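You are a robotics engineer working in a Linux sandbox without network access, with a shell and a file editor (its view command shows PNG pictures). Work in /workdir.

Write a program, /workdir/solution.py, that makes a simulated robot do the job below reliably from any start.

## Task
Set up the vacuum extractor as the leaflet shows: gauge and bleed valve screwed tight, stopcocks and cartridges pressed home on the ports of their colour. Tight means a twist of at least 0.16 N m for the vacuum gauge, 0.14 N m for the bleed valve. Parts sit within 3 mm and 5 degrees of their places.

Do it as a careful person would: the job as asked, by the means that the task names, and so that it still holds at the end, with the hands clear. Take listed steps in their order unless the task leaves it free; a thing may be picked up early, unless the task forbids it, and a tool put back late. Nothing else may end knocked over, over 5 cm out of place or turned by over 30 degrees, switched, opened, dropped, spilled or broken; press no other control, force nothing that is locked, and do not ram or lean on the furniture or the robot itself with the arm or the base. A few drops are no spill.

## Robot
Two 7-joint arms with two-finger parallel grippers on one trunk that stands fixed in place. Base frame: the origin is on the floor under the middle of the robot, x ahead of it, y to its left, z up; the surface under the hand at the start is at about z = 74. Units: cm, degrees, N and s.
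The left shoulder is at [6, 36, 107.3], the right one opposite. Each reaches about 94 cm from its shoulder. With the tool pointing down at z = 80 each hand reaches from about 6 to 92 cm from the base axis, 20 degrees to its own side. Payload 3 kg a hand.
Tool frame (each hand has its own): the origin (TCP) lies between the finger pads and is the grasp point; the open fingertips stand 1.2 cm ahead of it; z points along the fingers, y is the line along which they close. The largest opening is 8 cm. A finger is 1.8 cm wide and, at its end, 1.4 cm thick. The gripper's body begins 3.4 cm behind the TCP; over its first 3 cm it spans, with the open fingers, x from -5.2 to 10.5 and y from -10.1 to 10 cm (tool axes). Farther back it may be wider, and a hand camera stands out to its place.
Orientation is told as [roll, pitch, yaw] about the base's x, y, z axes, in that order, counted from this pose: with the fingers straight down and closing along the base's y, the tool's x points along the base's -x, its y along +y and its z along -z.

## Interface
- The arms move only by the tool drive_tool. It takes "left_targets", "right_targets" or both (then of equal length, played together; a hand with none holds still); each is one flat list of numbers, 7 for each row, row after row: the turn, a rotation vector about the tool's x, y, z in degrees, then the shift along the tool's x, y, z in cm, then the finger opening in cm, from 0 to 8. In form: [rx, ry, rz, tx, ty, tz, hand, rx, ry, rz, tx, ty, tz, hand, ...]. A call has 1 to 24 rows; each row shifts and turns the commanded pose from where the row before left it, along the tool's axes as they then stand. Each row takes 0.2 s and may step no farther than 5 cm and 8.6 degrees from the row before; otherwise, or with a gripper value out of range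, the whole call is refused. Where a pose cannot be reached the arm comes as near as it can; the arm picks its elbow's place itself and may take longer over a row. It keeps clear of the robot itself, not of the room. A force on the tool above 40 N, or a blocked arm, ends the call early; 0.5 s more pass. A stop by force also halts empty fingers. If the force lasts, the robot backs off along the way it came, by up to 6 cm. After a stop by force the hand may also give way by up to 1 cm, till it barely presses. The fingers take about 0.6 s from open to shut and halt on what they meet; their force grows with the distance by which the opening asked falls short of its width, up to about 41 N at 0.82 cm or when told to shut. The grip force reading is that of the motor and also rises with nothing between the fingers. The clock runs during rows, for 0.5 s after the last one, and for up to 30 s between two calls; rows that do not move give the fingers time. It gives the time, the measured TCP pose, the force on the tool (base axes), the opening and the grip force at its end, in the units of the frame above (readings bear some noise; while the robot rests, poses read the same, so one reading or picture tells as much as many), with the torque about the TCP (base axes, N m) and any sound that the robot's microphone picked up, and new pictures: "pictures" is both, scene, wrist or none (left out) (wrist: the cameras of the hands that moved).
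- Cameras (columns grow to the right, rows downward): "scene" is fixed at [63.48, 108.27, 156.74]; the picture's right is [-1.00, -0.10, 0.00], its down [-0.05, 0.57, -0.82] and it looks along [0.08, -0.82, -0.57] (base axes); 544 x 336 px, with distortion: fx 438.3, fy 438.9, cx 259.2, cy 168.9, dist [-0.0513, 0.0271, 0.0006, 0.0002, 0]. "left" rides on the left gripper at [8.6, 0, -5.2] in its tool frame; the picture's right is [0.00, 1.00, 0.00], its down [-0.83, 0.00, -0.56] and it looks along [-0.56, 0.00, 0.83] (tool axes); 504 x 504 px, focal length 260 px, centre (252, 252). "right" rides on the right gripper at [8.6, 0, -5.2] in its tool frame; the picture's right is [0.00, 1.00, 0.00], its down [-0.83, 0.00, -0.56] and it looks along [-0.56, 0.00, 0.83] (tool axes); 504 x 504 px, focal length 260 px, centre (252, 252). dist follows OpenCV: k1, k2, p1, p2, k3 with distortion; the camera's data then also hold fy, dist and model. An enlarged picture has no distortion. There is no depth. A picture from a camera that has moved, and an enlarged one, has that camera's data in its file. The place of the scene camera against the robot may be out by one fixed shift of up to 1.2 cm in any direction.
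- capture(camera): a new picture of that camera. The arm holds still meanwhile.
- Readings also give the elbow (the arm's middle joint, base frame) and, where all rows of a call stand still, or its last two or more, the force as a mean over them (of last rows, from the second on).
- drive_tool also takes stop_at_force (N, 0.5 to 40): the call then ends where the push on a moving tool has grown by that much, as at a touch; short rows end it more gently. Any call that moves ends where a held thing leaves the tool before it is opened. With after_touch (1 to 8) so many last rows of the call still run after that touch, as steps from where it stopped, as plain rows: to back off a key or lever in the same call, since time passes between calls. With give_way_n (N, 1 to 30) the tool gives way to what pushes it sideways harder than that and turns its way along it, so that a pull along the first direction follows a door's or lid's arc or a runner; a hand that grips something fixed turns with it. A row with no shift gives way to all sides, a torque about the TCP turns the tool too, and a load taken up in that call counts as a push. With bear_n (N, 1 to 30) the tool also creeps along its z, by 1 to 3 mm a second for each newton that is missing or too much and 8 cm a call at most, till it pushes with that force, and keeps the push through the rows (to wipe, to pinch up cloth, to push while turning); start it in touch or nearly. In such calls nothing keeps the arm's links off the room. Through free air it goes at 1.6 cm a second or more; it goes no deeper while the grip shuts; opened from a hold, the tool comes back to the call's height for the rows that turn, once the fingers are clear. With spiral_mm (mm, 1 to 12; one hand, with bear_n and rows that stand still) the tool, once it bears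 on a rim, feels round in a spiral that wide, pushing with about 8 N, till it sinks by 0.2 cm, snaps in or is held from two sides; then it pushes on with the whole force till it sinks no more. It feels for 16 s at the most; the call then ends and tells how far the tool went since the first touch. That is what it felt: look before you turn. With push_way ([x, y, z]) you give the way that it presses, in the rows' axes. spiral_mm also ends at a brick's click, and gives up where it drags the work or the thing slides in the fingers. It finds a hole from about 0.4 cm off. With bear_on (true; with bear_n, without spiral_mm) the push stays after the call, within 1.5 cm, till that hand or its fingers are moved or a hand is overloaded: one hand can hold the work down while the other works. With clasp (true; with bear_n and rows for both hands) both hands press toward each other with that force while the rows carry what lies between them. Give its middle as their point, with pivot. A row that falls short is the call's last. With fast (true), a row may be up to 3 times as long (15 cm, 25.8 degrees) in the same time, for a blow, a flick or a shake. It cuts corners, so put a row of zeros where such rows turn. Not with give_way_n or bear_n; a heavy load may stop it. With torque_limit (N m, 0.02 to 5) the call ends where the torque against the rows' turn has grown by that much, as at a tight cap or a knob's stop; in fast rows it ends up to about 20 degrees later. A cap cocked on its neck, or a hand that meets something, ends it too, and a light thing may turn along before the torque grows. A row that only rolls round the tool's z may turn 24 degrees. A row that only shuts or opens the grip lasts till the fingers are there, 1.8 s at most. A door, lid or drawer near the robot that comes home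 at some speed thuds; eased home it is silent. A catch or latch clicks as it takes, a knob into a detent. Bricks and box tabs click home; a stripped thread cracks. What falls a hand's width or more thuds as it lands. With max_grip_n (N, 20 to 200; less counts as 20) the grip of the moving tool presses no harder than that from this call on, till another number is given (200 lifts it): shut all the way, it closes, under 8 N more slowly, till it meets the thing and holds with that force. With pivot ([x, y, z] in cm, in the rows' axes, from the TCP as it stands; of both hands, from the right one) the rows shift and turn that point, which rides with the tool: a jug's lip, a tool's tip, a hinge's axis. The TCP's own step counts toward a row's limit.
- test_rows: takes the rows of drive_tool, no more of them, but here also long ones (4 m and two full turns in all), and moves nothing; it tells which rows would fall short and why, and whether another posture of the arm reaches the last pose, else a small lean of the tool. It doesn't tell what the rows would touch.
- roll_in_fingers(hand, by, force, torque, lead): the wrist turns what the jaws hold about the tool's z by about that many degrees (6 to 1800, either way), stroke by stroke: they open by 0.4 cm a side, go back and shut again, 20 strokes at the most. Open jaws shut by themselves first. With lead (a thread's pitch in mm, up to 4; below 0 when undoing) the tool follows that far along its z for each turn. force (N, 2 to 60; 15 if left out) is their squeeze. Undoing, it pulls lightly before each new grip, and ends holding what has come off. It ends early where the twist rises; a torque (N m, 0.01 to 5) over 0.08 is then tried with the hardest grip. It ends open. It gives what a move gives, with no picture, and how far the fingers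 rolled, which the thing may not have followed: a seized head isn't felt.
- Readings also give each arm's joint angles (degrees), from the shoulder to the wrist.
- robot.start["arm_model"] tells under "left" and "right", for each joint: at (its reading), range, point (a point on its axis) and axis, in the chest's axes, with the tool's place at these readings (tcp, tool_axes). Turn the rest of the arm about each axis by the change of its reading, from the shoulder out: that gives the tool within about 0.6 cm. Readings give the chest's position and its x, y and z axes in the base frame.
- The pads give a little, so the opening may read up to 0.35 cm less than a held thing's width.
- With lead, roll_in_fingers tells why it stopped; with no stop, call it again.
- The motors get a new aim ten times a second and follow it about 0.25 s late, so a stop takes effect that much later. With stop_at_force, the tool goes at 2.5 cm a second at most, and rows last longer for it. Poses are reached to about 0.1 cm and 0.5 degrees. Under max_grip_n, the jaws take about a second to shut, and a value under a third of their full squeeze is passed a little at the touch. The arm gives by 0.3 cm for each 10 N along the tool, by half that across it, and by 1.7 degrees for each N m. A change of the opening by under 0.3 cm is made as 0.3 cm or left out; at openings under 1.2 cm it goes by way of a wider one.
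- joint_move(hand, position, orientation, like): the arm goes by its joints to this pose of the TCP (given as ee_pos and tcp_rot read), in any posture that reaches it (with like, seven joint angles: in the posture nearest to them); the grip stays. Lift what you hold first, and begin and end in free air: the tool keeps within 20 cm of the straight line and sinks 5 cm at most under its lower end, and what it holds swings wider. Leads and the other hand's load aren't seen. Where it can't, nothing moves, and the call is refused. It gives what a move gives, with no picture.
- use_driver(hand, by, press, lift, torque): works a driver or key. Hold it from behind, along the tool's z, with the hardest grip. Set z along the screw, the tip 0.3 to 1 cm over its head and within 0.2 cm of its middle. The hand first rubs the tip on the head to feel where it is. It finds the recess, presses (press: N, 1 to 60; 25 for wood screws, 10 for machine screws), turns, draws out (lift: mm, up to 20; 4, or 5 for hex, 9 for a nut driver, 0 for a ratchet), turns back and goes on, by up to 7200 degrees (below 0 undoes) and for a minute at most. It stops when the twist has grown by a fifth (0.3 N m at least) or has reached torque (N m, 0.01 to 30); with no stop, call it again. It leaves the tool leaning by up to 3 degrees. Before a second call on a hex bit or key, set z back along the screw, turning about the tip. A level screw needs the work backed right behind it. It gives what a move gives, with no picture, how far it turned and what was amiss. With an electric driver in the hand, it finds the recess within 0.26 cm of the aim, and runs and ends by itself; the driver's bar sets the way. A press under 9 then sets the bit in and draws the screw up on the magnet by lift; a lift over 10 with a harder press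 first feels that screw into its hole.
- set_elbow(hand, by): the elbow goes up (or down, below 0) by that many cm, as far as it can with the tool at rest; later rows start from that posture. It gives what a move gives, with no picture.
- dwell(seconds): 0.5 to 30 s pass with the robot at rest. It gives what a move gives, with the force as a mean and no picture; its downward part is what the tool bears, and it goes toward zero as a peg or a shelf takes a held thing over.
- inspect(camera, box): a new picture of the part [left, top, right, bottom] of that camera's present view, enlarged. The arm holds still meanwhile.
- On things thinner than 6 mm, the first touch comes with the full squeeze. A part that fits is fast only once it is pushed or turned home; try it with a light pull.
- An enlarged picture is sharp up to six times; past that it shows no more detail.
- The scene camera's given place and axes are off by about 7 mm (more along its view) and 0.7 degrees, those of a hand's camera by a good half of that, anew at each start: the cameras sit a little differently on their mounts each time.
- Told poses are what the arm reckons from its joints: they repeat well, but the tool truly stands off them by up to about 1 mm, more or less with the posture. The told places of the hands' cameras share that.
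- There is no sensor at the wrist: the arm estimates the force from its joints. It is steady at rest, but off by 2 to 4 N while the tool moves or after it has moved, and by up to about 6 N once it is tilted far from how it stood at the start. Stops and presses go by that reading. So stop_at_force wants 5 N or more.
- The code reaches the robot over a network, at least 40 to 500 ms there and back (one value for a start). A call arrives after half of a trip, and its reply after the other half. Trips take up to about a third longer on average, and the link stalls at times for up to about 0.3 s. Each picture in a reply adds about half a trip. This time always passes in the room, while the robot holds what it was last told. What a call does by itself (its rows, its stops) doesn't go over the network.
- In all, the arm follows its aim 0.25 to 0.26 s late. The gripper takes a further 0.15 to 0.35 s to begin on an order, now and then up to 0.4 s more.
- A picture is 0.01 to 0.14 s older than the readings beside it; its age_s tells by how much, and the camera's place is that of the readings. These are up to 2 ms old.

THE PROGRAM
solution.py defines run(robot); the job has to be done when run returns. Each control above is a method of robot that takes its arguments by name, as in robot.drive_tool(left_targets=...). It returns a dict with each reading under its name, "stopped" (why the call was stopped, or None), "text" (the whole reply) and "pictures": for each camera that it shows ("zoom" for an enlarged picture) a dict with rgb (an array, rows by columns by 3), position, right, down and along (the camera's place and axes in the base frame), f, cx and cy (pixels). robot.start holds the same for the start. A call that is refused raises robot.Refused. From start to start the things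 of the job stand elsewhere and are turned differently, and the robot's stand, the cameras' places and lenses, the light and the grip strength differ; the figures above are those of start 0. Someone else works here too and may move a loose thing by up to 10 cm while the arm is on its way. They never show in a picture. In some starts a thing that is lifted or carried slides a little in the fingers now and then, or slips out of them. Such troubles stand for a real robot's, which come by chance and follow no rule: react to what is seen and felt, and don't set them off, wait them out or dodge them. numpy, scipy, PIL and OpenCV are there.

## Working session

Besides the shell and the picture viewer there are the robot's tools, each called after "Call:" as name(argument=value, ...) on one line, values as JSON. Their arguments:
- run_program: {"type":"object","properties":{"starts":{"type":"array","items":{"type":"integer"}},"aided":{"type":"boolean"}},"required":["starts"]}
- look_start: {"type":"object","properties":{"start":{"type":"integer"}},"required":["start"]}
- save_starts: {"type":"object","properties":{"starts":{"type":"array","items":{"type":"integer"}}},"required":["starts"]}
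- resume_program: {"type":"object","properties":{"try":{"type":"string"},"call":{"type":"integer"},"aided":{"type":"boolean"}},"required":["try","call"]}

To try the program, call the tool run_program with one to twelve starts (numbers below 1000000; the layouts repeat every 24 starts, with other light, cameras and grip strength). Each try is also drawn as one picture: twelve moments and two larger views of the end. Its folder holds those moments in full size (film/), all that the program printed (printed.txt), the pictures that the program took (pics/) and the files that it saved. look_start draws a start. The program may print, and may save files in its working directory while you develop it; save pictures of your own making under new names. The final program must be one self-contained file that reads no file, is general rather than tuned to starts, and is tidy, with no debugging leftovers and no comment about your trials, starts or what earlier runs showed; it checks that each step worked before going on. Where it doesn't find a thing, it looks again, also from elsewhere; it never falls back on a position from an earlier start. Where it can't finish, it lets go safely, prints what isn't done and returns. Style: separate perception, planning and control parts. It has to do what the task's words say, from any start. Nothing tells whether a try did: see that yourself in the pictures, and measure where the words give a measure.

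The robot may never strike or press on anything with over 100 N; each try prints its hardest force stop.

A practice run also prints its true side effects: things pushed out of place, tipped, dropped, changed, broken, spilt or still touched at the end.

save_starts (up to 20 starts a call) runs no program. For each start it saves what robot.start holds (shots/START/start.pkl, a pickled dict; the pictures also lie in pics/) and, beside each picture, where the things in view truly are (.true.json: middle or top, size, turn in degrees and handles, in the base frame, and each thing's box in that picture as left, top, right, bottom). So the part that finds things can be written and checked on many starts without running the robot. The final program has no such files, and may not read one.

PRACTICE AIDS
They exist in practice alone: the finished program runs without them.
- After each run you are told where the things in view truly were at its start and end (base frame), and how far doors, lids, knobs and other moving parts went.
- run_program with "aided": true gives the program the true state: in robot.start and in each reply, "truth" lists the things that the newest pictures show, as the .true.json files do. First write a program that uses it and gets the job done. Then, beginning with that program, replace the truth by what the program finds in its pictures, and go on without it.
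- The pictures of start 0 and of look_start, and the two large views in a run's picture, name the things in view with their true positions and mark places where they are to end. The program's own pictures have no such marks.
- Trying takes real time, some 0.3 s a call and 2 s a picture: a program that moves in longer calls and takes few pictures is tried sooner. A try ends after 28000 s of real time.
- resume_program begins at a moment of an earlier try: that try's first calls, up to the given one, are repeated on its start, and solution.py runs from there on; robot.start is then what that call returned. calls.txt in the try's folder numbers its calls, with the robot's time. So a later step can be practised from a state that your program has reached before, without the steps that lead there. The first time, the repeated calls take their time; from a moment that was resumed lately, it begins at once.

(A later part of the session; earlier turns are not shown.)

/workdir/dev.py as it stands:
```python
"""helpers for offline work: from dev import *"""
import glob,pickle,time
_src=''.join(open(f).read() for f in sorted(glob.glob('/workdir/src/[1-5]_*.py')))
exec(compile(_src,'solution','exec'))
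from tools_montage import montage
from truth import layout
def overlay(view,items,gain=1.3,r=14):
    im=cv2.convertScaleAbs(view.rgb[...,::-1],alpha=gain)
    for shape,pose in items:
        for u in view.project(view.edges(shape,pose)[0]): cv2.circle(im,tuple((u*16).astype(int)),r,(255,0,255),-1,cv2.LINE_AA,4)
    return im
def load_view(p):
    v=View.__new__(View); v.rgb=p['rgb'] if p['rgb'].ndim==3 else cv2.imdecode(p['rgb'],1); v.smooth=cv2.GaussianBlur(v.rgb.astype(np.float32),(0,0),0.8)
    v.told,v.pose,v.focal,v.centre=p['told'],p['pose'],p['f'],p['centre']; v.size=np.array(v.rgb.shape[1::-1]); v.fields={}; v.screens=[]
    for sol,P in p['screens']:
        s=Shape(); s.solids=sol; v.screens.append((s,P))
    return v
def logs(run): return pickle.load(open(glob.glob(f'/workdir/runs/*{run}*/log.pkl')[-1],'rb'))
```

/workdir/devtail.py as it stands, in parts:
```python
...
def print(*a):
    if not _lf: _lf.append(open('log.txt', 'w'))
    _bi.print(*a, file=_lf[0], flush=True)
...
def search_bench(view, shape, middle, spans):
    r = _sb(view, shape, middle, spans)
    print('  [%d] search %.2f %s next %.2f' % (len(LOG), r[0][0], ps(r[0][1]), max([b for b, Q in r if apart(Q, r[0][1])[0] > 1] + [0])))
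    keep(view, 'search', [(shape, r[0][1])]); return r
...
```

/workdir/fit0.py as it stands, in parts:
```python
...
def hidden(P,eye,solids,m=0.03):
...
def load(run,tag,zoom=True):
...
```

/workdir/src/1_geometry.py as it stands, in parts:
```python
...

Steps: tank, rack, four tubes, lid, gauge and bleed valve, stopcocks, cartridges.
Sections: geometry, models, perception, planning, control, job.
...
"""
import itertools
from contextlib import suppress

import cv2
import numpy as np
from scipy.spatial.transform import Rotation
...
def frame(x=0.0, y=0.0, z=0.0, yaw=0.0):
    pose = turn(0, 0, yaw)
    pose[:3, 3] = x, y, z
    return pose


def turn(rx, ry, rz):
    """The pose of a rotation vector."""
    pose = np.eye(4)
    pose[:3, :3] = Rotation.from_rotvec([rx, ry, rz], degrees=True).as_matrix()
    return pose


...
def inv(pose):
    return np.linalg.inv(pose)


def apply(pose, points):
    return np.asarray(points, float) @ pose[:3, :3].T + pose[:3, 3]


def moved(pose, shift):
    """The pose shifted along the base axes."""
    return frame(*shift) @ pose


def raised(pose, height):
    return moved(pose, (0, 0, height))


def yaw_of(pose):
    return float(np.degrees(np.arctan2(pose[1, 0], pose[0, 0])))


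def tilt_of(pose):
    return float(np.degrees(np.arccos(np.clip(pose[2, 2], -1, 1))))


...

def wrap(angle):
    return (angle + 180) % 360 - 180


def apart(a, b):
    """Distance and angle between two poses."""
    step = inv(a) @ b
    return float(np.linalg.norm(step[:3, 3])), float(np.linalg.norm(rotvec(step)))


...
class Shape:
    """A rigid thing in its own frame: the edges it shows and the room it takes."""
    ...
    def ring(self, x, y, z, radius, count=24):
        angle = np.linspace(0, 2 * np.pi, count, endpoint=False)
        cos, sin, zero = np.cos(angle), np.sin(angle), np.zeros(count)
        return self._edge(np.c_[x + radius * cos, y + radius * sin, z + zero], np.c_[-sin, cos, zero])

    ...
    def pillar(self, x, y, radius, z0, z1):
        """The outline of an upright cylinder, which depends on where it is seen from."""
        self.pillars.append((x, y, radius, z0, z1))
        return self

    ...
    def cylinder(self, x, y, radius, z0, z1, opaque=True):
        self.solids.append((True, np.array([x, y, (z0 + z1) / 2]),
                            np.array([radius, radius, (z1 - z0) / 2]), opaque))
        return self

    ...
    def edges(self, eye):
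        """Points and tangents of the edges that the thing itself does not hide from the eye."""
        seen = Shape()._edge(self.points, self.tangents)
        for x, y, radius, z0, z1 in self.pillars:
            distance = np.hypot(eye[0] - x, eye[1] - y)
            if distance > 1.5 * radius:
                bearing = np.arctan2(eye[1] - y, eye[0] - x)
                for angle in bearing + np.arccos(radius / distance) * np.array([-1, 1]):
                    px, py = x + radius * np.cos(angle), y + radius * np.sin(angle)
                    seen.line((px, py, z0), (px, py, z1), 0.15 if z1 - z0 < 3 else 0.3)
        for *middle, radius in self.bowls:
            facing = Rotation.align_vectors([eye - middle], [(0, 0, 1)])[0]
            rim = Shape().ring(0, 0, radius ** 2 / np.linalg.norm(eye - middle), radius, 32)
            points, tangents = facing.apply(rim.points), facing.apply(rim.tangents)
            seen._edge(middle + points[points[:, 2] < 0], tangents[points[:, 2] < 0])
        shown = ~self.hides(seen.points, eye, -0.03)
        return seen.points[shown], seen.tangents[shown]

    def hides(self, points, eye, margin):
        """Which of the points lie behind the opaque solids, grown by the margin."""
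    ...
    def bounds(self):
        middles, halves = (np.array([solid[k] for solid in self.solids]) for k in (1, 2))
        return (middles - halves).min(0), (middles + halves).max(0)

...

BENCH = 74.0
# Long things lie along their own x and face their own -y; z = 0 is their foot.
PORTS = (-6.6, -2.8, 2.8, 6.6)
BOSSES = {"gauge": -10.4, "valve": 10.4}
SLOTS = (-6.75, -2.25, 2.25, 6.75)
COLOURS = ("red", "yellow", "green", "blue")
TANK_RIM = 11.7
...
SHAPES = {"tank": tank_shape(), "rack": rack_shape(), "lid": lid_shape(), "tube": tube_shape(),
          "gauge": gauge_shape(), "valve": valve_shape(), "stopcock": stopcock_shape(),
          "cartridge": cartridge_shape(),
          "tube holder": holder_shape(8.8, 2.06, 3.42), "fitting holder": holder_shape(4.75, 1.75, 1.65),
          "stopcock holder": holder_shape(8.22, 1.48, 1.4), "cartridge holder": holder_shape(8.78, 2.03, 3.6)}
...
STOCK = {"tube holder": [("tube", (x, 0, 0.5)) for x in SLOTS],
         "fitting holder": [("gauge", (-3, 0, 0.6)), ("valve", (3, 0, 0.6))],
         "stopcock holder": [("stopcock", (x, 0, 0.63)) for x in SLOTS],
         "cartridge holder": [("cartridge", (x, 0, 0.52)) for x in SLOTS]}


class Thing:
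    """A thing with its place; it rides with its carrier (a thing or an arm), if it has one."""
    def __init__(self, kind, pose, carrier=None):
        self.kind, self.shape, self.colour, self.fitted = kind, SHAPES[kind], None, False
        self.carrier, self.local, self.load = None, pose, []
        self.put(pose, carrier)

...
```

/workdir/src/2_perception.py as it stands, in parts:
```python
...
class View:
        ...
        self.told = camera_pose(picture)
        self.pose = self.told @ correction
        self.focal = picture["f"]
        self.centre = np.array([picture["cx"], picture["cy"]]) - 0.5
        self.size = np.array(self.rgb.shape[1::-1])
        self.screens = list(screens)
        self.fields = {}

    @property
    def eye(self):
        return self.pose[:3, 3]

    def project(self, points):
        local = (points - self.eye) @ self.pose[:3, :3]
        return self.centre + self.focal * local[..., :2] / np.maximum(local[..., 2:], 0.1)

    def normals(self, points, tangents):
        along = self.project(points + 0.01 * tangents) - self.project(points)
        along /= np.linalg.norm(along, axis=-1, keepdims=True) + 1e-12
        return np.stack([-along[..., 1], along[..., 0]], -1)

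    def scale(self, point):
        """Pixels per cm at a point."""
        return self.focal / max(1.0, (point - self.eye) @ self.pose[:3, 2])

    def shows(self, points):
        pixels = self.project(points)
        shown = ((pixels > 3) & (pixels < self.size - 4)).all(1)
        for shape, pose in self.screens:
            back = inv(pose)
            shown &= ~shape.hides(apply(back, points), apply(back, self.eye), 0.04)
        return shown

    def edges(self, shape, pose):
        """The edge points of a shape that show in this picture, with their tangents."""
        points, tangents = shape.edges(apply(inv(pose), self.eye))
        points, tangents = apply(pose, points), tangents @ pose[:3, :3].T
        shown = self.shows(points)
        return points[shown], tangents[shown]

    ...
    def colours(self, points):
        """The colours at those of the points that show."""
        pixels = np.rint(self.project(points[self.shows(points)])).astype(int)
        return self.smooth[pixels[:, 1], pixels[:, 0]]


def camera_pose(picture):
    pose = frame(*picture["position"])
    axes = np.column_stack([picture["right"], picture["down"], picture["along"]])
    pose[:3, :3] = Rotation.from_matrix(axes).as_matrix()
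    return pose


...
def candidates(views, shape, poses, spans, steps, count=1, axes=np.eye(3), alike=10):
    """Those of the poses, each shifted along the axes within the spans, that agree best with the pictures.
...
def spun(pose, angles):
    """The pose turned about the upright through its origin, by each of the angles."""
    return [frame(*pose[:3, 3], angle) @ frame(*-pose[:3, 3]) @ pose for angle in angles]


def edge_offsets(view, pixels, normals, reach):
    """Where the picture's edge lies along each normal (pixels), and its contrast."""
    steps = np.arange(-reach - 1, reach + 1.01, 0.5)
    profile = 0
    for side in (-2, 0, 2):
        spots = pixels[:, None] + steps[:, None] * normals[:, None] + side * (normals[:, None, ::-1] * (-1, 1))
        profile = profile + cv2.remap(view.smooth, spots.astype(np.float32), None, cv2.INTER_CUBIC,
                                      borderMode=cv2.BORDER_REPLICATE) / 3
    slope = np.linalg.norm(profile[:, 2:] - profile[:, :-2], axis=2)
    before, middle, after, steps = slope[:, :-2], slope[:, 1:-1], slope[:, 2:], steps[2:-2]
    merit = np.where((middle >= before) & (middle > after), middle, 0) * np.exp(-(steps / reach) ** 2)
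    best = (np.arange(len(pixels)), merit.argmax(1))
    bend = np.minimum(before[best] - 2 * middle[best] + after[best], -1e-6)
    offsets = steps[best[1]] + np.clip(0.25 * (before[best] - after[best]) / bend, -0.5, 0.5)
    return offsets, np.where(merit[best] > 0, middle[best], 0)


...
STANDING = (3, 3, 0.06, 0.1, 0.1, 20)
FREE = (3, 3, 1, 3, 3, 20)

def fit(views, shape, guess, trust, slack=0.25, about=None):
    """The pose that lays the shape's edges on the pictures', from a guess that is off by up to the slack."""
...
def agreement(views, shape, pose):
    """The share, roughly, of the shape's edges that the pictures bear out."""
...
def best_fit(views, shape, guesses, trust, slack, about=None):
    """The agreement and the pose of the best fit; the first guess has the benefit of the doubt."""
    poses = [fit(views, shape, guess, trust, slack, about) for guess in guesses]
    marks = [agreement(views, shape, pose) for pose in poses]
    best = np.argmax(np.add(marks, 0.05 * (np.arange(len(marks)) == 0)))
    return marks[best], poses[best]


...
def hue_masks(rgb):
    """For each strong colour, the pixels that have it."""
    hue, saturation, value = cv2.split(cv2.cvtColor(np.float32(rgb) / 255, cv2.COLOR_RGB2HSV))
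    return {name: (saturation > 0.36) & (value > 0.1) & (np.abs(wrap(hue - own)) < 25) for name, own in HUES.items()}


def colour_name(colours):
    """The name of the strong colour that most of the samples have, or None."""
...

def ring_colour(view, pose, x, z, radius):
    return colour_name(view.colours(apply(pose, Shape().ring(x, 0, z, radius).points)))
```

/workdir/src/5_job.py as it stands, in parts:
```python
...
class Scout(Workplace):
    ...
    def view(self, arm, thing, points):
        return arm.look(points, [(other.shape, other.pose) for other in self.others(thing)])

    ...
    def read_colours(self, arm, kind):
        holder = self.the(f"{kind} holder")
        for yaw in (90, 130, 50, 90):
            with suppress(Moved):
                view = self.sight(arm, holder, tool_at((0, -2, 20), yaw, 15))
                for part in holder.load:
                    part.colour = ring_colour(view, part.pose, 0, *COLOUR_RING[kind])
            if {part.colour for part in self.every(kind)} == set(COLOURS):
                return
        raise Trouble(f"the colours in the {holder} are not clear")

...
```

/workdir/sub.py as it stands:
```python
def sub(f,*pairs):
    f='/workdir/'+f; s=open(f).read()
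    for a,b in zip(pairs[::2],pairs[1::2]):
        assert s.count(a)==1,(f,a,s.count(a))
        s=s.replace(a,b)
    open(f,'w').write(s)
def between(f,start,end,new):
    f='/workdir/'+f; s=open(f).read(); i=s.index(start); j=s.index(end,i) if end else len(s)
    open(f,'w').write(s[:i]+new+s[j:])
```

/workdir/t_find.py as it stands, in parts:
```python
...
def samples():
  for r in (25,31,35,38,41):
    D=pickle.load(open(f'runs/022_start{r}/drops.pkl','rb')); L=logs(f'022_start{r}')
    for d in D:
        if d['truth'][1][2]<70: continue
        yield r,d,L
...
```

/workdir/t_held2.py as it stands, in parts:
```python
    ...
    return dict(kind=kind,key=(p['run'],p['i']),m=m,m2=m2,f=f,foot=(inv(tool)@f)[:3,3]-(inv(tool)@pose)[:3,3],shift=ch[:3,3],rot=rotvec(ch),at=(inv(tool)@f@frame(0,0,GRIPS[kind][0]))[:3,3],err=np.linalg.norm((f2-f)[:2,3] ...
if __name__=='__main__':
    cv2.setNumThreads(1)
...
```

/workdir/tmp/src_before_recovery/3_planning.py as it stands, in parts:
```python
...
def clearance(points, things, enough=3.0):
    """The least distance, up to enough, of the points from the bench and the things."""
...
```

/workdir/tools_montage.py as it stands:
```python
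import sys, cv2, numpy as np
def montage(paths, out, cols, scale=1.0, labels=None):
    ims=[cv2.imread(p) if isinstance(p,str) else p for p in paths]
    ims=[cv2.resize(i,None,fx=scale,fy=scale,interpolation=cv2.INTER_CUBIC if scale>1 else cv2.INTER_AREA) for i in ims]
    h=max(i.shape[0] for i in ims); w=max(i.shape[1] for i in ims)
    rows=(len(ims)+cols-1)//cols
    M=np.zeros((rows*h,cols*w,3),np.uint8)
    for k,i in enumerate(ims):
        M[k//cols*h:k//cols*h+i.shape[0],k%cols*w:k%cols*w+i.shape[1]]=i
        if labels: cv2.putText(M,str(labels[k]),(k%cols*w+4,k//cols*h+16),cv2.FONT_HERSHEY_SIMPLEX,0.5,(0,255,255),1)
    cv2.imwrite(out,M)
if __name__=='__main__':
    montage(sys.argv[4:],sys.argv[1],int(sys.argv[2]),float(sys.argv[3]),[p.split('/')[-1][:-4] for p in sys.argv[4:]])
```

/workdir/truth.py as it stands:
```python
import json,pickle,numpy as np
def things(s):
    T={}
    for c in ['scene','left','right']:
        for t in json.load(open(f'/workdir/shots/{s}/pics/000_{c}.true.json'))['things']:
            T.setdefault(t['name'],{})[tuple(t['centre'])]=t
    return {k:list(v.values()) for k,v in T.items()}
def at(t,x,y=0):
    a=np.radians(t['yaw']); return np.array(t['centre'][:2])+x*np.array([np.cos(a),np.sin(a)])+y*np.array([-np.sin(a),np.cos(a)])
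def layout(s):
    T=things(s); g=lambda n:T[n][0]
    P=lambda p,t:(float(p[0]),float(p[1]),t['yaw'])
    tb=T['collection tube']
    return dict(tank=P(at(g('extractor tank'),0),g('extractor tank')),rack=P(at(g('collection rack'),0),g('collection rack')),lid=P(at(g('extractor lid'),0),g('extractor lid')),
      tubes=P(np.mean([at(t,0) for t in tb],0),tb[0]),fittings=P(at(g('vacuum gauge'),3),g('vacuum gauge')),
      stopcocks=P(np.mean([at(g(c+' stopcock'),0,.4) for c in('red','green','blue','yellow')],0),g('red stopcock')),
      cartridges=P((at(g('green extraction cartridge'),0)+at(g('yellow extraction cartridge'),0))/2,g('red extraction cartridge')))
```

```bash
cd /workdir && cat > _e.py <<'E'
from sub import *
sub('src/1_geometry.py',
'''    @property
    def middle(self):
        """The point of its own axis at half its height."""
        return np.array([0, 0, self.bounds[1][2] / 2])

''','''    @property
    def height(self):
        return self.bounds[1][2]

''',
'''import itertools
from contextlib import suppress
''','''import itertools
from collections import namedtuple
from contextlib import suppress
from functools import lru_cache
''',
'''def wrap(angle):''','''def bearing(vector):
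    return float(np.degrees(np.arctan2(vector[1], vector[0])))


def wrap(angle):''',
'''def yaw_of(pose):
    return float(np.degrees(np.arctan2(pose[1, 0], pose[0, 0])))
''','''def yaw_of(pose):
    return bearing(pose[:, 0])
''',
'''                bearing = np.arctan2(eye[1] - y, eye[0] - x)
                for angle in bearing + np''','''                for angle in np.arctan2(eye[1] - y, eye[0] - x) + np''',
'''BENCH = 74.0
''','''BENCH = 74.0
# The free part of the bench lies between its front edge and the leaflet.
FRONT, BACK = 52.0, 94.0
# Where a hand's camera sits on its tool.
MOUNT = frame(8.6, 0, -5.2) @ turn(0, -34.1, 0) @ turn(0, 0, 90)
''',
'''for x in SLOTS]}

''','''for x in SLOTS]}
SLOT_RADIUS = {"tube holder": 0.87, "fitting holder": 0.55, "stopcock holder": 0.25, "cartridge holder": 0.83}

''',
'''        self.kind, self.shape, self.colour, self.fitted = kind, SHAPES[kind], None, False
        self.carrier, self.local, self.load = None, pose, []
''','''        self.kind, self.shape, self.colour = kind, SHAPES[kind], None
        self.carrier, self.local, self.load = None, pose, []
        # The carrier it came on, the grips that failed on it, and whether it is missing, or snapped or screwed fast.
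        self.home, self.bad_holds, self.lost, self.fast = carrier, [], False, False
''',
'''    @property
    def root(self):''','''    def points(self, spacing=0.5):
        return apply(self.pose, self.shape.skin(spacing))

    @property
    def root(self):''')

sub('src/2_perception.py',
'''    def shows(self, points):
        pixels = self.project(points)
        shown = ((pixels > 3) & (pixels < self.size - 4)).all(1)
        for shape, pose in self.screens:
            back = inv(pose)
            shown &= ~shape.hides(apply(back, points), apply(back, self.eye), 0.04)
        return shown
''','''    def shows(self, points):
        pixels = self.project(points)
        return ((pixels > 3) & (pixels < self.size - 4)).all(1) & ~hidden(points, self.eye, self.screens)
''',
'''def camera_pose(picture):''','''def hidden(points, eye, screens, margin=0.04):
    """Which of the points lie behind one of the screens, given as (shape, pose)."""
    behind = np.zeros(len(points), bool)
    for shape, pose in screens:
        back = inv(pose)
        behind |= shape.hides(apply(back, points), apply(back, eye), margin)
    return behind


def screens_of(things):
    return [(thing.shape, thing.pose) for thing in things]


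def camera_pose(picture):''',
'''def edge_offsets(''','''def tipped(pose, height, tilts, step, spins=(0,)):
    """The pose tipped to all sides by each tilt, about the point of its axis at that height, and spun."""
    pivot = frame(0, 0, height)
    return [pose @ pivot @ turn(tilt * np.cos(side), tilt * np.sin(side), 0) @ turn(0, 0, spin) @ inv(pivot)
            for tilt in tilts for spin in spins
            for side in np.linspace(0, 2 * np.pi, max(1, round(360 * np.sin(np.radians(tilt)) / step)), False)]


def edge_offsets(''',
'''FREE = (3, 3, 1, 3, 3, 20)''','''LOOSE = (3, 3, 3, 30, 30, 30)''')
between('src/2_perception.py','def ring_colour','','''def ring_colour(view, pose, x, z, radius):
    return colour_name(view.colours(apply(pose, Shape().ring(x, 0, z, radius).points)))


# For each small part: the height of its most telling patch, that patch's tones beside the part's colour,
# and the tilts in which the part comes to rest on the bench.
TELLTALE = {"tube": (8.15, ("white",), (90,)), "gauge": (2.4, ("white", "yellow"), (50, 90, 180)),
            "valve": (2.6, ("black",), (69, 180)), "stopcock": (2.3, (), (90, 180)), "cartridge": (5.7, (), (87,))}


def part_colour(view, part, pose):
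    return ring_colour(view, pose, 0, *{"stopcock": (3.1, 0.5), "cartridge": (5.7, 0.7)}[part.kind])


def telltales(view, part, things, count):
    """Points where the picture has a lost part's tones and no known thing accounts for them; the likeliest first."""
    x, y = np.meshgrid(np.arange(FRONT + 1, BACK + 2, 0.25), np.arange(-60, 60, 0.25))
    points = np.dstack([x, y, np.full(x.shape, BENCH + 1)])
    pixels = np.float32(view.project(points))
    rgb = cv2.remap(view.smooth, pixels, None, cv2.INTER_LINEAR, borderMode=cv2.BORDER_REPLICATE)
    grey = rgb.mean(2)
    around = cv2.medianBlur(np.uint8(grey), 61) + 1.0
    patch, ground = (cv2.morphologyEx(grey, cv2.MORPH_OPEN, np.ones((size, size), np.uint8)) for size in (4, 17))
    masks = {**hue_masks(rgb), "black": grey < 0.55 * around,
             "white": np.clip(3 * (patch / np.maximum(ground, around) - 1.08), 0, 1)}
    weight = np.max([masks[tone] for tone in TELLTALE[part.kind][1] or (part.colour,)], axis=0).astype(np.float32)
    weight *= ((pixels > 0) & (pixels < view.size - 1)).all(2)
    marked = weight > 0
    supports = [thing for thing in things if thing.kind in (*STOCK, "lid")]
    blind = view.screens[:1] + screens_of(thing for thing in things if thing not in supports)
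    weight[marked] *= np.where(hidden(points[marked], view.eye, screens_of(supports), 0.2), 0.2, 1)
    weight[marked] *= ~hidden(points[marked], view.eye, blind, 0.35)
    weight = cv2.GaussianBlur(weight, (0, 0), 2.5) / (1 + (np.hypot(x - part.pose[0, 3], y - part.pose[1, 3]) / 25) ** 2)
    found = []
    while len(found) < count and weight.max() > 0.025:
        best = points[np.unravel_index(weight.argmax(), weight.shape)]
        weight[np.linalg.norm(points - best, axis=2) < 3.5] = 0
        ray = np.linspace(best, view.eye, 60)
        found.append(ray[np.argmin(hidden(ray, view.eye, screens_of(supports), 0.0))])
    return found


def refine(views, shape, guesses, height, spins=(0,), axes=np.eye(3)):
    """Agreement and pose of the fit from each rough guess at a thing that may lie in any way."""
    for guess in guesses:
        near = candidates(views, shape, tipped(guess, height, (0, 4, 8), 4, spins), (0.2, 0.2, 0.4), (0.1, 0.1, 0.2),
                          1, axes)
        yield best_fit(views, shape, near, LOOSE, 0.25, guess @ frame(0, 0, height))


def fit_fallen(views, part, point, eye):
    """Agreements and poses of a small part whose telling patch lies on the line from the point to the eye."""
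    height, _, rests = TELLTALE[part.kind]
    ray = (eye - point) / np.linalg.norm(eye - point)
    axes = Rotation.align_vectors([ray], [(0, 0, 1)])[0].as_matrix().T
    skin, span = part.shape.skin(), 2 if part.kind == "gauge" else 1
    spins, nearby = ((0, 90, 180, 270), (0, -30, 30)) if part.kind == "stopcock" else ((0,), (0,))
    guesses = []
    for tilts, step, depth, count in ((rests, 6, 0, 3), (range(0, 181, 15), 15, part.shape.height / 3, 6)):
        poses = tipped(frame(*point) @ frame(0, 0, -height), height, tilts, step, spins)
        poses = [moved(pose, ray * (depth + (point[2] - 1 - apply(pose, skin)[:, 2].min()) / ray[2])) for pose in poses]
        guesses += candidates(views, part.shape, poses, (span, span, depth + 0.3), (0.2, 0.2, 0.3), count, axes, 20)
    return refine(views, part.shape, guesses, height, nearby, axes)


def fit_askew(views, shape, guess):
    """Agreements and poses of a long part that lies near the guess, perhaps on top of something."""
    poses = tipped(raised(guess, 2), 0, range(0, 25, 6), 6, range(-12, 13, 4))
    return refine(views, shape, [guess, *candidates(views, shape, poses, (3, 3, 2.5), 0.5, 4)], 0, (0, -2, 2))


def fit_perched(views, part, spot):
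    """Agreement and pose of a part that stands at a spot, however it is turned there."""
    poses = spun(spot, range(0, 360, 8) if part.kind == "stopcock" else (0,))
    rough = candidates(views, part.shape, poses, (0.3, 0.3, 0.5), 0.1, 2)
    return best_fit(views, part.shape, [spot, *rough], (0.3, 0.3, 0.4, 2, 2, 10), 0.2)
''')
E
python _e.py && sed -i 's/ring_colour(view, part.pose, 0, \*COLOUR_RING\[kind\])/part_colour(view, part, part.pose)/' src/5_job.py && cat > t_pose.py <<'E'
from dev import *
import sys
def samples():
  for r in (25,31,35,38,41):
    D=pickle.load(open(f'runs/022_start{r}/drops.pkl','rb')); L=logs(f'022_start{r}')
    for d in D:
        if d['truth'][1][2]<70: continue
        yield r,d,L
if __name__=='__main__':
  ims=[];tags=[]
  for n,(r,d,L) in enumerate(samples()):
    if n%2!=int(sys.argv[1]): continue
    c=np.array(d['truth'][1]); kind=d['kind']; shape=SHAPES[kind]; mid=(0,0,shape.height/2)
    part=Thing(kind,frame(*d['spot'])); part.colour=d['colour']; K=[Thing(k,P) for k,P in d['things']]
    V=[load_view(L[i]) for i in d['views'][2:]]
    if len(V)<2: continue
    H=[t for t in K if t.kind in STOCK and kind in [k for k,p in STOCK[t.kind]]][0]
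    S=[H.pose@frame(*p) for k,p in STOCK[H.kind] if k==kind]; S=[s for s in S if all(apart(s,t.pose)[0]>.5 for t in K) and all(len(v.edges(shape,s)[0])>30 for v in V)]
    per=['%.2f%s'%(fit_perched(V,part,s)[0],'*' if np.linalg.norm(apply(s,mid)-c)<.7 else 'o' if any(np.linalg.norm(apply(s,mid)-e[1])<.7 for e in d['earlier']) else '') for s in S]
    seed=None
    for i in d['views'][:2]:
        v=load_view(L[i]); C=telltales(v,part,K,8)
        k=[j for j,p in enumerate(C) if np.linalg.norm(v.project(p)-v.project(c))/v.scale(c)<{'tube':4.5,'cartridge':3.2}.get(kind,2)]
        if k: seed=C[k[0]]; break
    if seed is None: print(r,kind,d['truth'][1:],per,'no seed'); continue
    t0=time.time(); R=list(fit_fallen(V,part,seed,v.eye)); m,q=max(R,key=lambda e:e[0])
    print(r,kind,d['truth'][1:],per,'seed',k[0],'m %.2f e %.2f tilt %.0f'%(m,np.linalg.norm(apply(q,mid)-c),tilt_of(q)),'cl %.2f'%clearance(apply(q,shape.skin()),K),'next %.2f'%max([0]+[a for a,b in R if apart(q@frame(*mid),b@frame(*mid))[0]>.5 or b[:3,2]@q[:3,2]<.9]),[round(agreement([v],shape,q),2) for v in V],[part_colour(v,part,q)==part.colour for v in V] if part.colour else '','%.0fs'%(time.time()-t0),flush=True)
    ims.append(overlay(V[-1],[(shape,q)])); tags.append('%d %s %.2f'%(r,kind,m))
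  montage(ims,'tmp/m%s.png'%sys.argv[1],6,0.5,tags)
E
(OMP_NUM_THREADS=1 python t_pose.py 0 > tmp/o0 2>&1 & OMP_NUM_THREADS=1 python t_pose.py 1 > tmp/o1 2>&1; wait); cat tmp/o0 tmp/o1 | sort -k2,2 -s
```

```text
25 cartridge ([83.9, -27.7, 79.3], -86.0, 41) ['0.02', '0.09'] seed 0 m 0.83 e 0.13 tilt 42 cl -1.16 next 0.37 [0.89, 0.77] [True, True] 8s
31 cartridge ([77.2, -32.5, 74.9], 13.0, 87) [] seed 0 m 0.81 e 0.07 tilt 87 cl -0.01 next 0.00 [0.88, 0.74] [True, True] 6s
35 cartridge ([86.0, -30.2, 74.9], -75.0, 87) [] seed 0 m 0.83 e 0.16 tilt 87 cl -0.01 next 0.40 [0.88, 0.78] [True, True] 7s
38 cartridge ([72.2, -10.7, 74.9], 84.0, 87) [] seed 0 m 0.76 e 0.06 tilt 88 cl -0.04 next 0.40 [0.77, 0.76] [True, True] 5s
41 cartridge ([78.0, -16.1, 74.9], 0.0, 87) ['0.04'] seed 0 m 0.69 e 0.07 tilt 87 cl 0.03 next 0.36 [0.68, 0.7] [True, True] 6s
25 cartridge ([74.8, 11.7, 74.9], -175.0, 87) [] seed 1 m 0.70 e 0.11 tilt 88 cl 0.02 next 0.39 [0.65, 0.75] [True, True] 8s
25 cartridge ([70.2, -5.9, 74.9], -90.0, 87) [] seed 0 m 0.66 e 0.17 tilt 87 cl -0.03 next 0.26 [0.69, 0.63] [True, True] 7s
31 cartridge ([63.5, -28.3, 74.9], -73.0, 87) [] seed 1 m 0.71 e 0.04 tilt 87 cl -0.01 next 0.42 [0.77, 0.65] [True, True] 5s
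31 cartridge ([78.9, -13.6, 77.3], -101.0, 132) ['0.10', '0.12'] seed 0 m 0.74 e 0.09 tilt 133 cl -0.04 next 0.41 [0.71, 0.77] [True, True] 6s
35 cartridge ([72.0, -9.5, 75.6], -126.0, 99) [] seed 0 m 0.73 e 0.15 tilt 99 cl -0.04 next 0.50 [0.78, 0.67] [True, True] 7s
35 cartridge ([84.7, -14.3, 78.4], -18.0, 86) ['0.05', '0.08'] seed 1 m 0.74 e 0.10 tilt 86 cl -0.10 next 0.47 [0.68, 0.8] [True, True] 6s
38 cartridge ([80.3, -17.3, 78.2], -74.0, 5) ['0.82*', '0.06'] seed 0 m 0.59 e 0.94 tilt 21 cl -1.31 next 0.42 [0.78, 0.46] [True, True] 7s
41 cartridge ([73.9, -7.9, 74.9], -92.0, 87) [] seed 0 m 0.71 e 0.08 tilt 87 cl 0.05 next 0.29 [0.74, 0.66] [True, True] 5s
41 cartridge ([74.6, -6.2, 75.6], 101.0, 71) [] seed 1 m 0.77 e 0.13 tilt 71 cl -0.02 next 0.32 [0.79, 0.75] [True, True] 6s
25 gauge ([58.0, 23.4, 75.9], -53.0, 180) [] seed 0 m 0.43 e 0.36 tilt 179 cl -0.40 next 0.34 [0.33, 0.54]  9s
31 gauge ([72.1, 36.5, 75.9], 109.0, 180) ['0.10'] seed 0 m 0.46 e 0.41 tilt 176 cl -0.57 next 0.41 [0.54, 0.37]  8s
35 gauge ([69.3, 30.1, 76.5], -102.0, 0) ['0.76*'] seed 6 m 0.76 e 0.09 tilt 2 cl -1.05 next 0.53 [0.74, 0.79]  9s
25 stopcock ([71.1, -18.7, 75.1], -79.0, 95) ['0.10'] seed 0 m 0.62 e 0.44 tilt 96 cl 0.01 next 0.56 [0.67, 0.55] [True, True] 19s
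25 stopcock ([71.8, -20.8, 75.7], -161.0, 180) ['0.08', '0.08'] seed 0 m 0.68 e 0.34 tilt 179 cl 0.03 next 0.49 [0.7, 0.65] [True, True] 16s
31 stopcock ([77.0, -6.9, 74.5], 116.0, 90) [] seed 0 m 0.61 e 0.36 tilt 85 cl -0.21 next 0.44 [0.72, 0.52] [True, True] 17s
31 stopcock ([76.3, -27.5, 76.3], -64.0, 0) ['0.06', '0.82*'] seed 0 m 0.83 e 0.42 tilt 0 cl -0.78 next 0.59 [0.82, 0.83] [True, True] 15s
35 stopcock ([71.0, -25.0, 76.3], -97.0, 0) ['0.83*'] seed 0 m 0.74 e 0.34 tilt 0 cl -0.82 next 0.62 [0.73, 0.75] [True, True] 15s
35 stopcock ([69.6, -20.7, 75.0], 1.0, 90) ['0.07', '0.83o'] seed 0 m 0.56 e 0.49 tilt 87 cl -0.12 next 0.24 [0.47, 0.66] [True, True] 16s
38 stopcock ([65.7, -20.6, 76.3], -88.0, 0) ['0.84*'] seed 0 m 0.84 e 0.42 tilt 0 cl -0.81 next 0.57 [0.87, 0.81] [True, True] 16s
38 stopcock ([65.5, -25.1, 76.3], -94.0, 0) ['0.86o', '0.83*'] seed 0 m 0.83 e 0.41 tilt 0 cl -0.75 next 0.60 [0.87, 0.79] [True, True] 10s
41 stopcock ([73.6, -20.7, 76.3], -94.0, 0) ['0.84*'] seed 0 m 0.84 e 0.53 tilt 0 cl -0.77 next 0.62 [0.88, 0.81] [True, True] 13s
41 stopcock ([71.0, -22.2, 74.5], 172.0, 90) ['0.83o', '0.07'] seed 0 m 0.61 e 0.47 tilt 86 cl -0.03 next 0.30 [0.61, 0.61] [True, True] 12s
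25 stopcock ([62.8, 1.1, 87.2], -128.0, 90) [] seed 0 m 0.45 e 0.87 tilt 87 cl -0.35 next 0.32 [0.48, 0.42] [True, True] 18s
31 stopcock ([63.9, -8.7, 74.5], -58.0, 90) ['0.12'] seed 0 m 0.76 e 0.36 tilt 90 cl 0.04 next 0.55 [0.8, 0.71] [True, True] 17s
35 stopcock ([71.7, -10.4, 74.5], -21.0, 90) ['0.09'] seed 0 m 0.76 e 0.52 tilt 91 cl -0.05 next 0.55 [0.75, 0.76] [True, True] 17s
38 stopcock ([63.7, -11.7, 75.0], -133.0, 110) ['0.07'] seed 0 m 0.72 e 0.40 tilt 105 cl -0.11 next 0.53 [0.64, 0.83] [True, True] 18s
41 stopcock ([74.3, -11.8, 76.3], -94.0, 0) ['0.89*'] seed 0 m 0.89 e 0.49 tilt 0 cl -0.79 next 0.66 [0.91, 0.88] [True, True] 16s
25 tube ([80.5, 24.7, 78.8], -47.0, 0) [] seed 4 m 0.70 e 0.19 tilt 0 cl 0.01 next 0.44 [0.7, 0.7]  10s
25 tube ([82.4, 12.1, 76.2], -8.0, 90) [] no seed
31 tube ([80.4, 24.5, 74.8], 148.0, 90) [] seed 0 m 0.51 e 0.19 tilt 89 cl -0.22 next 0.33 [0.47, 0.56]  9s
31 tube ([85.9, 25.1, 79.3], -92.0, 0) ['0.04', '0.65*'] seed 1 m 0.66 e 0.15 tilt 0 cl -1.92 next 0.48 [0.64, 0.69]  8s
35 tube ([78.4, 43.0, 79.3], -90.0, 0) ['0.64*'] no seed
35 tube ([80.0, 34.2, 79.3], -79.0, 0) ['0.56o', '0.64*'] no seed
38 tube ([86.1, 37.4, 79.3], -79.0, 0) ['0.77*'] seed 1 m 0.78 e 0.16 tilt 0 cl -1.95 next 0.55 [0.78, 0.78]  8s
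38 tube ([81.0, 15.4, 74.8], 0.0, 90) [] seed 0 m 0.64 e 0.10 tilt 90 cl -0.04 next 0.45 [0.61, 0.66]  7s
41 tube ([82.2, 38.5, 79.3], -103.0, 0) ['0.78*'] no seed
41 tube ([80.2, 29.7, 79.3], -100.0, 0) ['0.74o', '0.79*'] no seed
25 tube ([85.0, 21.2, 74.8], 43.0, 90) [] seed 0 m 0.54 e 0.16 tilt 90 cl 0.04 next 0.32 [0.46, 0.62]  10s
25 tube ([79.7, 16.0, 83.9], -31.0, 49) [] seed 0 m 0.31 e 9.44 tilt 89 cl -0.50 next 0.31 [0.46, 0.19]  9s
31 tube ([80.0, 19.3, 74.8], 152.0, 90) [] seed 0 m 0.48 e 5.13 tilt 92 cl -0.01 next 0.36 [0.49, 0.47]  10s
31 tube ([84.7, 19.5, 82.3], -84.0, 0) ['0.67o', '0.20'] seed 3 m 0.70 e 0.18 tilt 0 cl 0.13 next 0.51 [0.7, 0.7]  9s
35 tube ([79.2, 38.6, 79.3], -79.0, 0) ['0.62o', '0.64*'] no seed
35 tube ([80.8, 29.8, 79.3], -83.0, 0) ['0.65o', '0.65*'] no seed
38 tube ([76.4, 8.0, 74.8], -46.0, 90) [] seed 1 m 0.68 e 0.13 tilt 90 cl -0.03 next 0.39 [0.64, 0.72]  6s
41 tube ([81.3, 34.1, 79.3], -103.0, 0) ['0.78o', '0.77*'] no seed
41 tube ([79.2, 25.3, 79.3], -105.0, 0) ['0.76o', '0.79*'] no seed
25 valve ([64.5, 17.7, 75.1], 67.0, 69) ['0.05'] seed 0 m 0.48 e 0.26 tilt 69 cl -0.11 next 0.45 [0.0, 0.48]  5s
31 valve ([75.6, 1.2, 75.8], 59.0, 180) [] seed 0 m 0.70 e 1.17 tilt 19 cl -1.24 next 0.58 [0.0, 0.7]  5s
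35 valve ([85.1, 28.7, 75.1], -2.0, 69) [] seed 0 m 0.55 e 0.13 tilt 67 cl -0.02 next 0.30 [0.52, 0.58]  5s
```

```bash
cd /workdir && cat > _t.py <<'E'
from dev import *
ims=[]
for r,idx,kind,c in ((25,(73,74),'gauge',(58,23.4)),(31,(49,50),'gauge',(72.1,36.5)),(31,(56,),'valve',(75.6,1.2))):
    L=logs(f'022_start{r}'); V=[load_view(L[i]) for i in idx]; s=SHAPES[kind]
    P=frame(*c,74+(3.9 if kind=='gauge' else 3.67))@turn(180,0,0)
    P=candidates(V,s,[P],(.3,.3),.05)[0]
    P=fit(V,s,P,(1,1,.001,.001,.001,.001),.1)
    print(kind,P[:3,3],agreement(V,s,P))
    for z in np.arange(0,3.95,.05):
        R=np.arange(.2,2.1,.02); m=[]
        for rad in R:
            q=Shape().ring(0,0,z,rad,48); q.solids=s.solids
            m.append(np.mean([agreement([v],q,P) for v in V]))
        m=np.array(m); pk=[(round(R[i],2),round(m[i],2)) for i in range(1,len(R)-1) if m[i]>.5 and m[i]>=m[i-1] and m[i]>m[i+1]]
        if pk: print('  z %.2f'%z,' '.join('%.2f:%.2f'%p for p in pk))
    for v in V:
        u=v.project(apply(P,(0,0,2))).astype(int); im=overlay(v,[(s,P)],r=8); h=90
        im=cv2.copyMakeBorder(im,h,h,h,h,0)[u[1]:u[1]+2*h,u[0]:u[0]+2*h]; ims.append(cv2.resize(im,(504,504),interpolation=cv2.INTER_CUBIC))
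montage(ims,'tmp/m.png',5,.6,['']*5)
E
python _t.py
```

```text
gauge [58.1048808  23.49320694 77.89999547] 0.3363418689857298
gauge [71.89178805 36.52575785 77.89999524] 0.41405602619498494
  z 0.55 0.52:0.51
  z 0.60 0.52:0.52
  z 0.65 0.52:0.50 0.72:0.51
valve [75.5449588   1.09649631 77.66999731] 0.5312484627807021
  z 0.85 0.56:0.52
  z 0.90 0.56:0.54
  z 0.95 0.56:0.56
  z 1.00 0.56:0.61 0.82:0.56
  z 1.05 0.56:0.68 0.82:0.60
  z 1.10 0.80:0.60
  z 1.15 0.78:0.59
  z 1.20 0.80:0.57
  z 1.25 0.82:0.50
  z 1.30 0.84:0.55
  z 1.35 0.84:0.55
  z 1.40 0.84:0.52
  z 1.45 0.86:0.51
  z 1.50 0.86:0.51
  z 1.85 0.90:0.53
  z 1.90 0.88:0.59
  z 1.95 0.88:0.62
  z 2.00 0.86:0.66
  z 2.05 0.86:0.69
  z 2.10 1.24:0.51
  z 2.15 1.24:0.61
  z 2.20 1.26:0.62
  z 2.25 1.26:0.60
  z 2.30 1.26:0.56
  z 2.35 1.28:0.54
  z 2.40 1.30:0.54
  z 2.45 1.30:0.56
  z 2.50 1.30:0.56
  z 2.55 1.30:0.56
  z 2.60 1.30:0.57
  z 2.65 1.32:0.56
  z 2.70 1.32:0.59
  z 2.75 1.32:0.62
  z 2.80 1.30:0.61
  z 2.85 1.30:0.62
  z 2.90 1.30:0.63
  z 2.95 1.30:0.60
  z 3.00 1.32:0.59
  z 3.05 1.28:0.58 1.32:0.59
  z 3.10 1.28:0.58 1.32:0.58
  z 3.15 1.26:0.59
  z 3.20 1.28:0.60
  z 3.25 1.28:0.61
  z 3.30 1.26:0.60
  z 3.35 1.26:0.60
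  z 3.40 1.26:0.59
  z 3.45 1.24:0.58
  z 3.50 1.24:0.58
  z 3.55 1.24:0.57
  z 3.60 1.24:0.55
  z 3.65 1.22:0.53
  z 3.70 1.22:0.51
```

View /workdir/tmp/m.png

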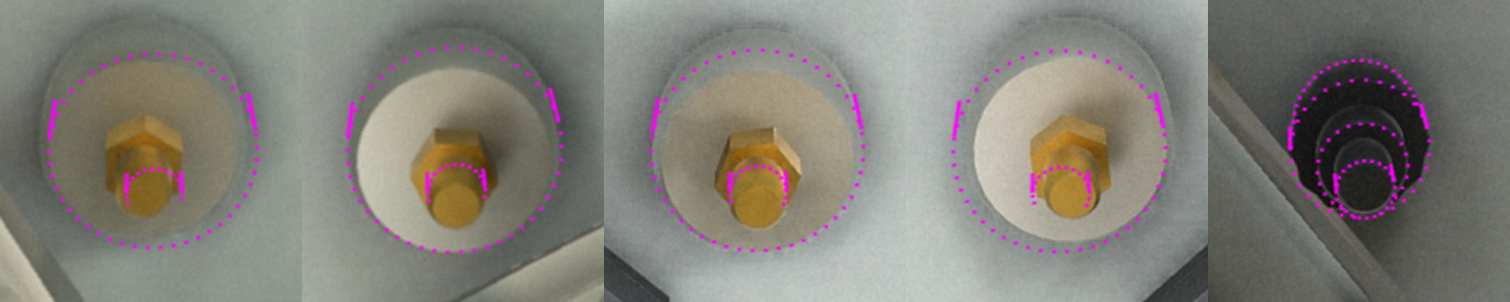

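```bash
cd /workdir && cat > _t.py <<'E'
from dev import *
from scipy.optimize import minimize
sets=[]
for r,idx,c in ((25,(73,74),(58,23.4)),(31,(49,50),(72.1,36.5))):
    L=logs(f'022_start{r}'); sets.append(([load_view(L[i]) for i in idx],frame(*c,77.9)@turn(180,0,0)))
def shape(z1,r1,z2,r2):
    s=Shape().ring(0,0,z1,r1,48).ring(0,0,0,.38,16).ring(0,0,z2,r2,24).ring(0,0,.17,.5).pillar(0,0,.5,.2,1.05)
    s.cylinder(0,0,.75,1.05,1.8).cylinder(0,0,.48,.1,1.05); return s
best=[]
for z1 in (1.6,1.7,1.8):
  for r1 in (1.7,1.75,1.8,1.85):
    for z2,r2 in ((1.05,.8),(1.3,.8),(1.6,.8),(1.05,.86),(1.6,.86)):
        s=shape(z1,r1,z2,r2); best.append((np.mean([best_fit(V,s,[P],(1,1,.001,.001,.001,.001),.2)[0] for V,P in sets]),z1,r1,z2,r2))
print(np.array(sorted(best)[-6:]).round(2))
E
python _t.py
```

```text
[[0.55 1.8  1.8  1.05 0.86]
 [0.56 1.8  1.75 1.6  0.8 ]
 [0.59 1.8  1.8  1.6  0.86]
 [0.59 1.8  1.8  1.05 0.8 ]
 [0.59 1.8  1.8  1.3  0.8 ]
 [0.62 1.8  1.8  1.6  0.8 ]]
```

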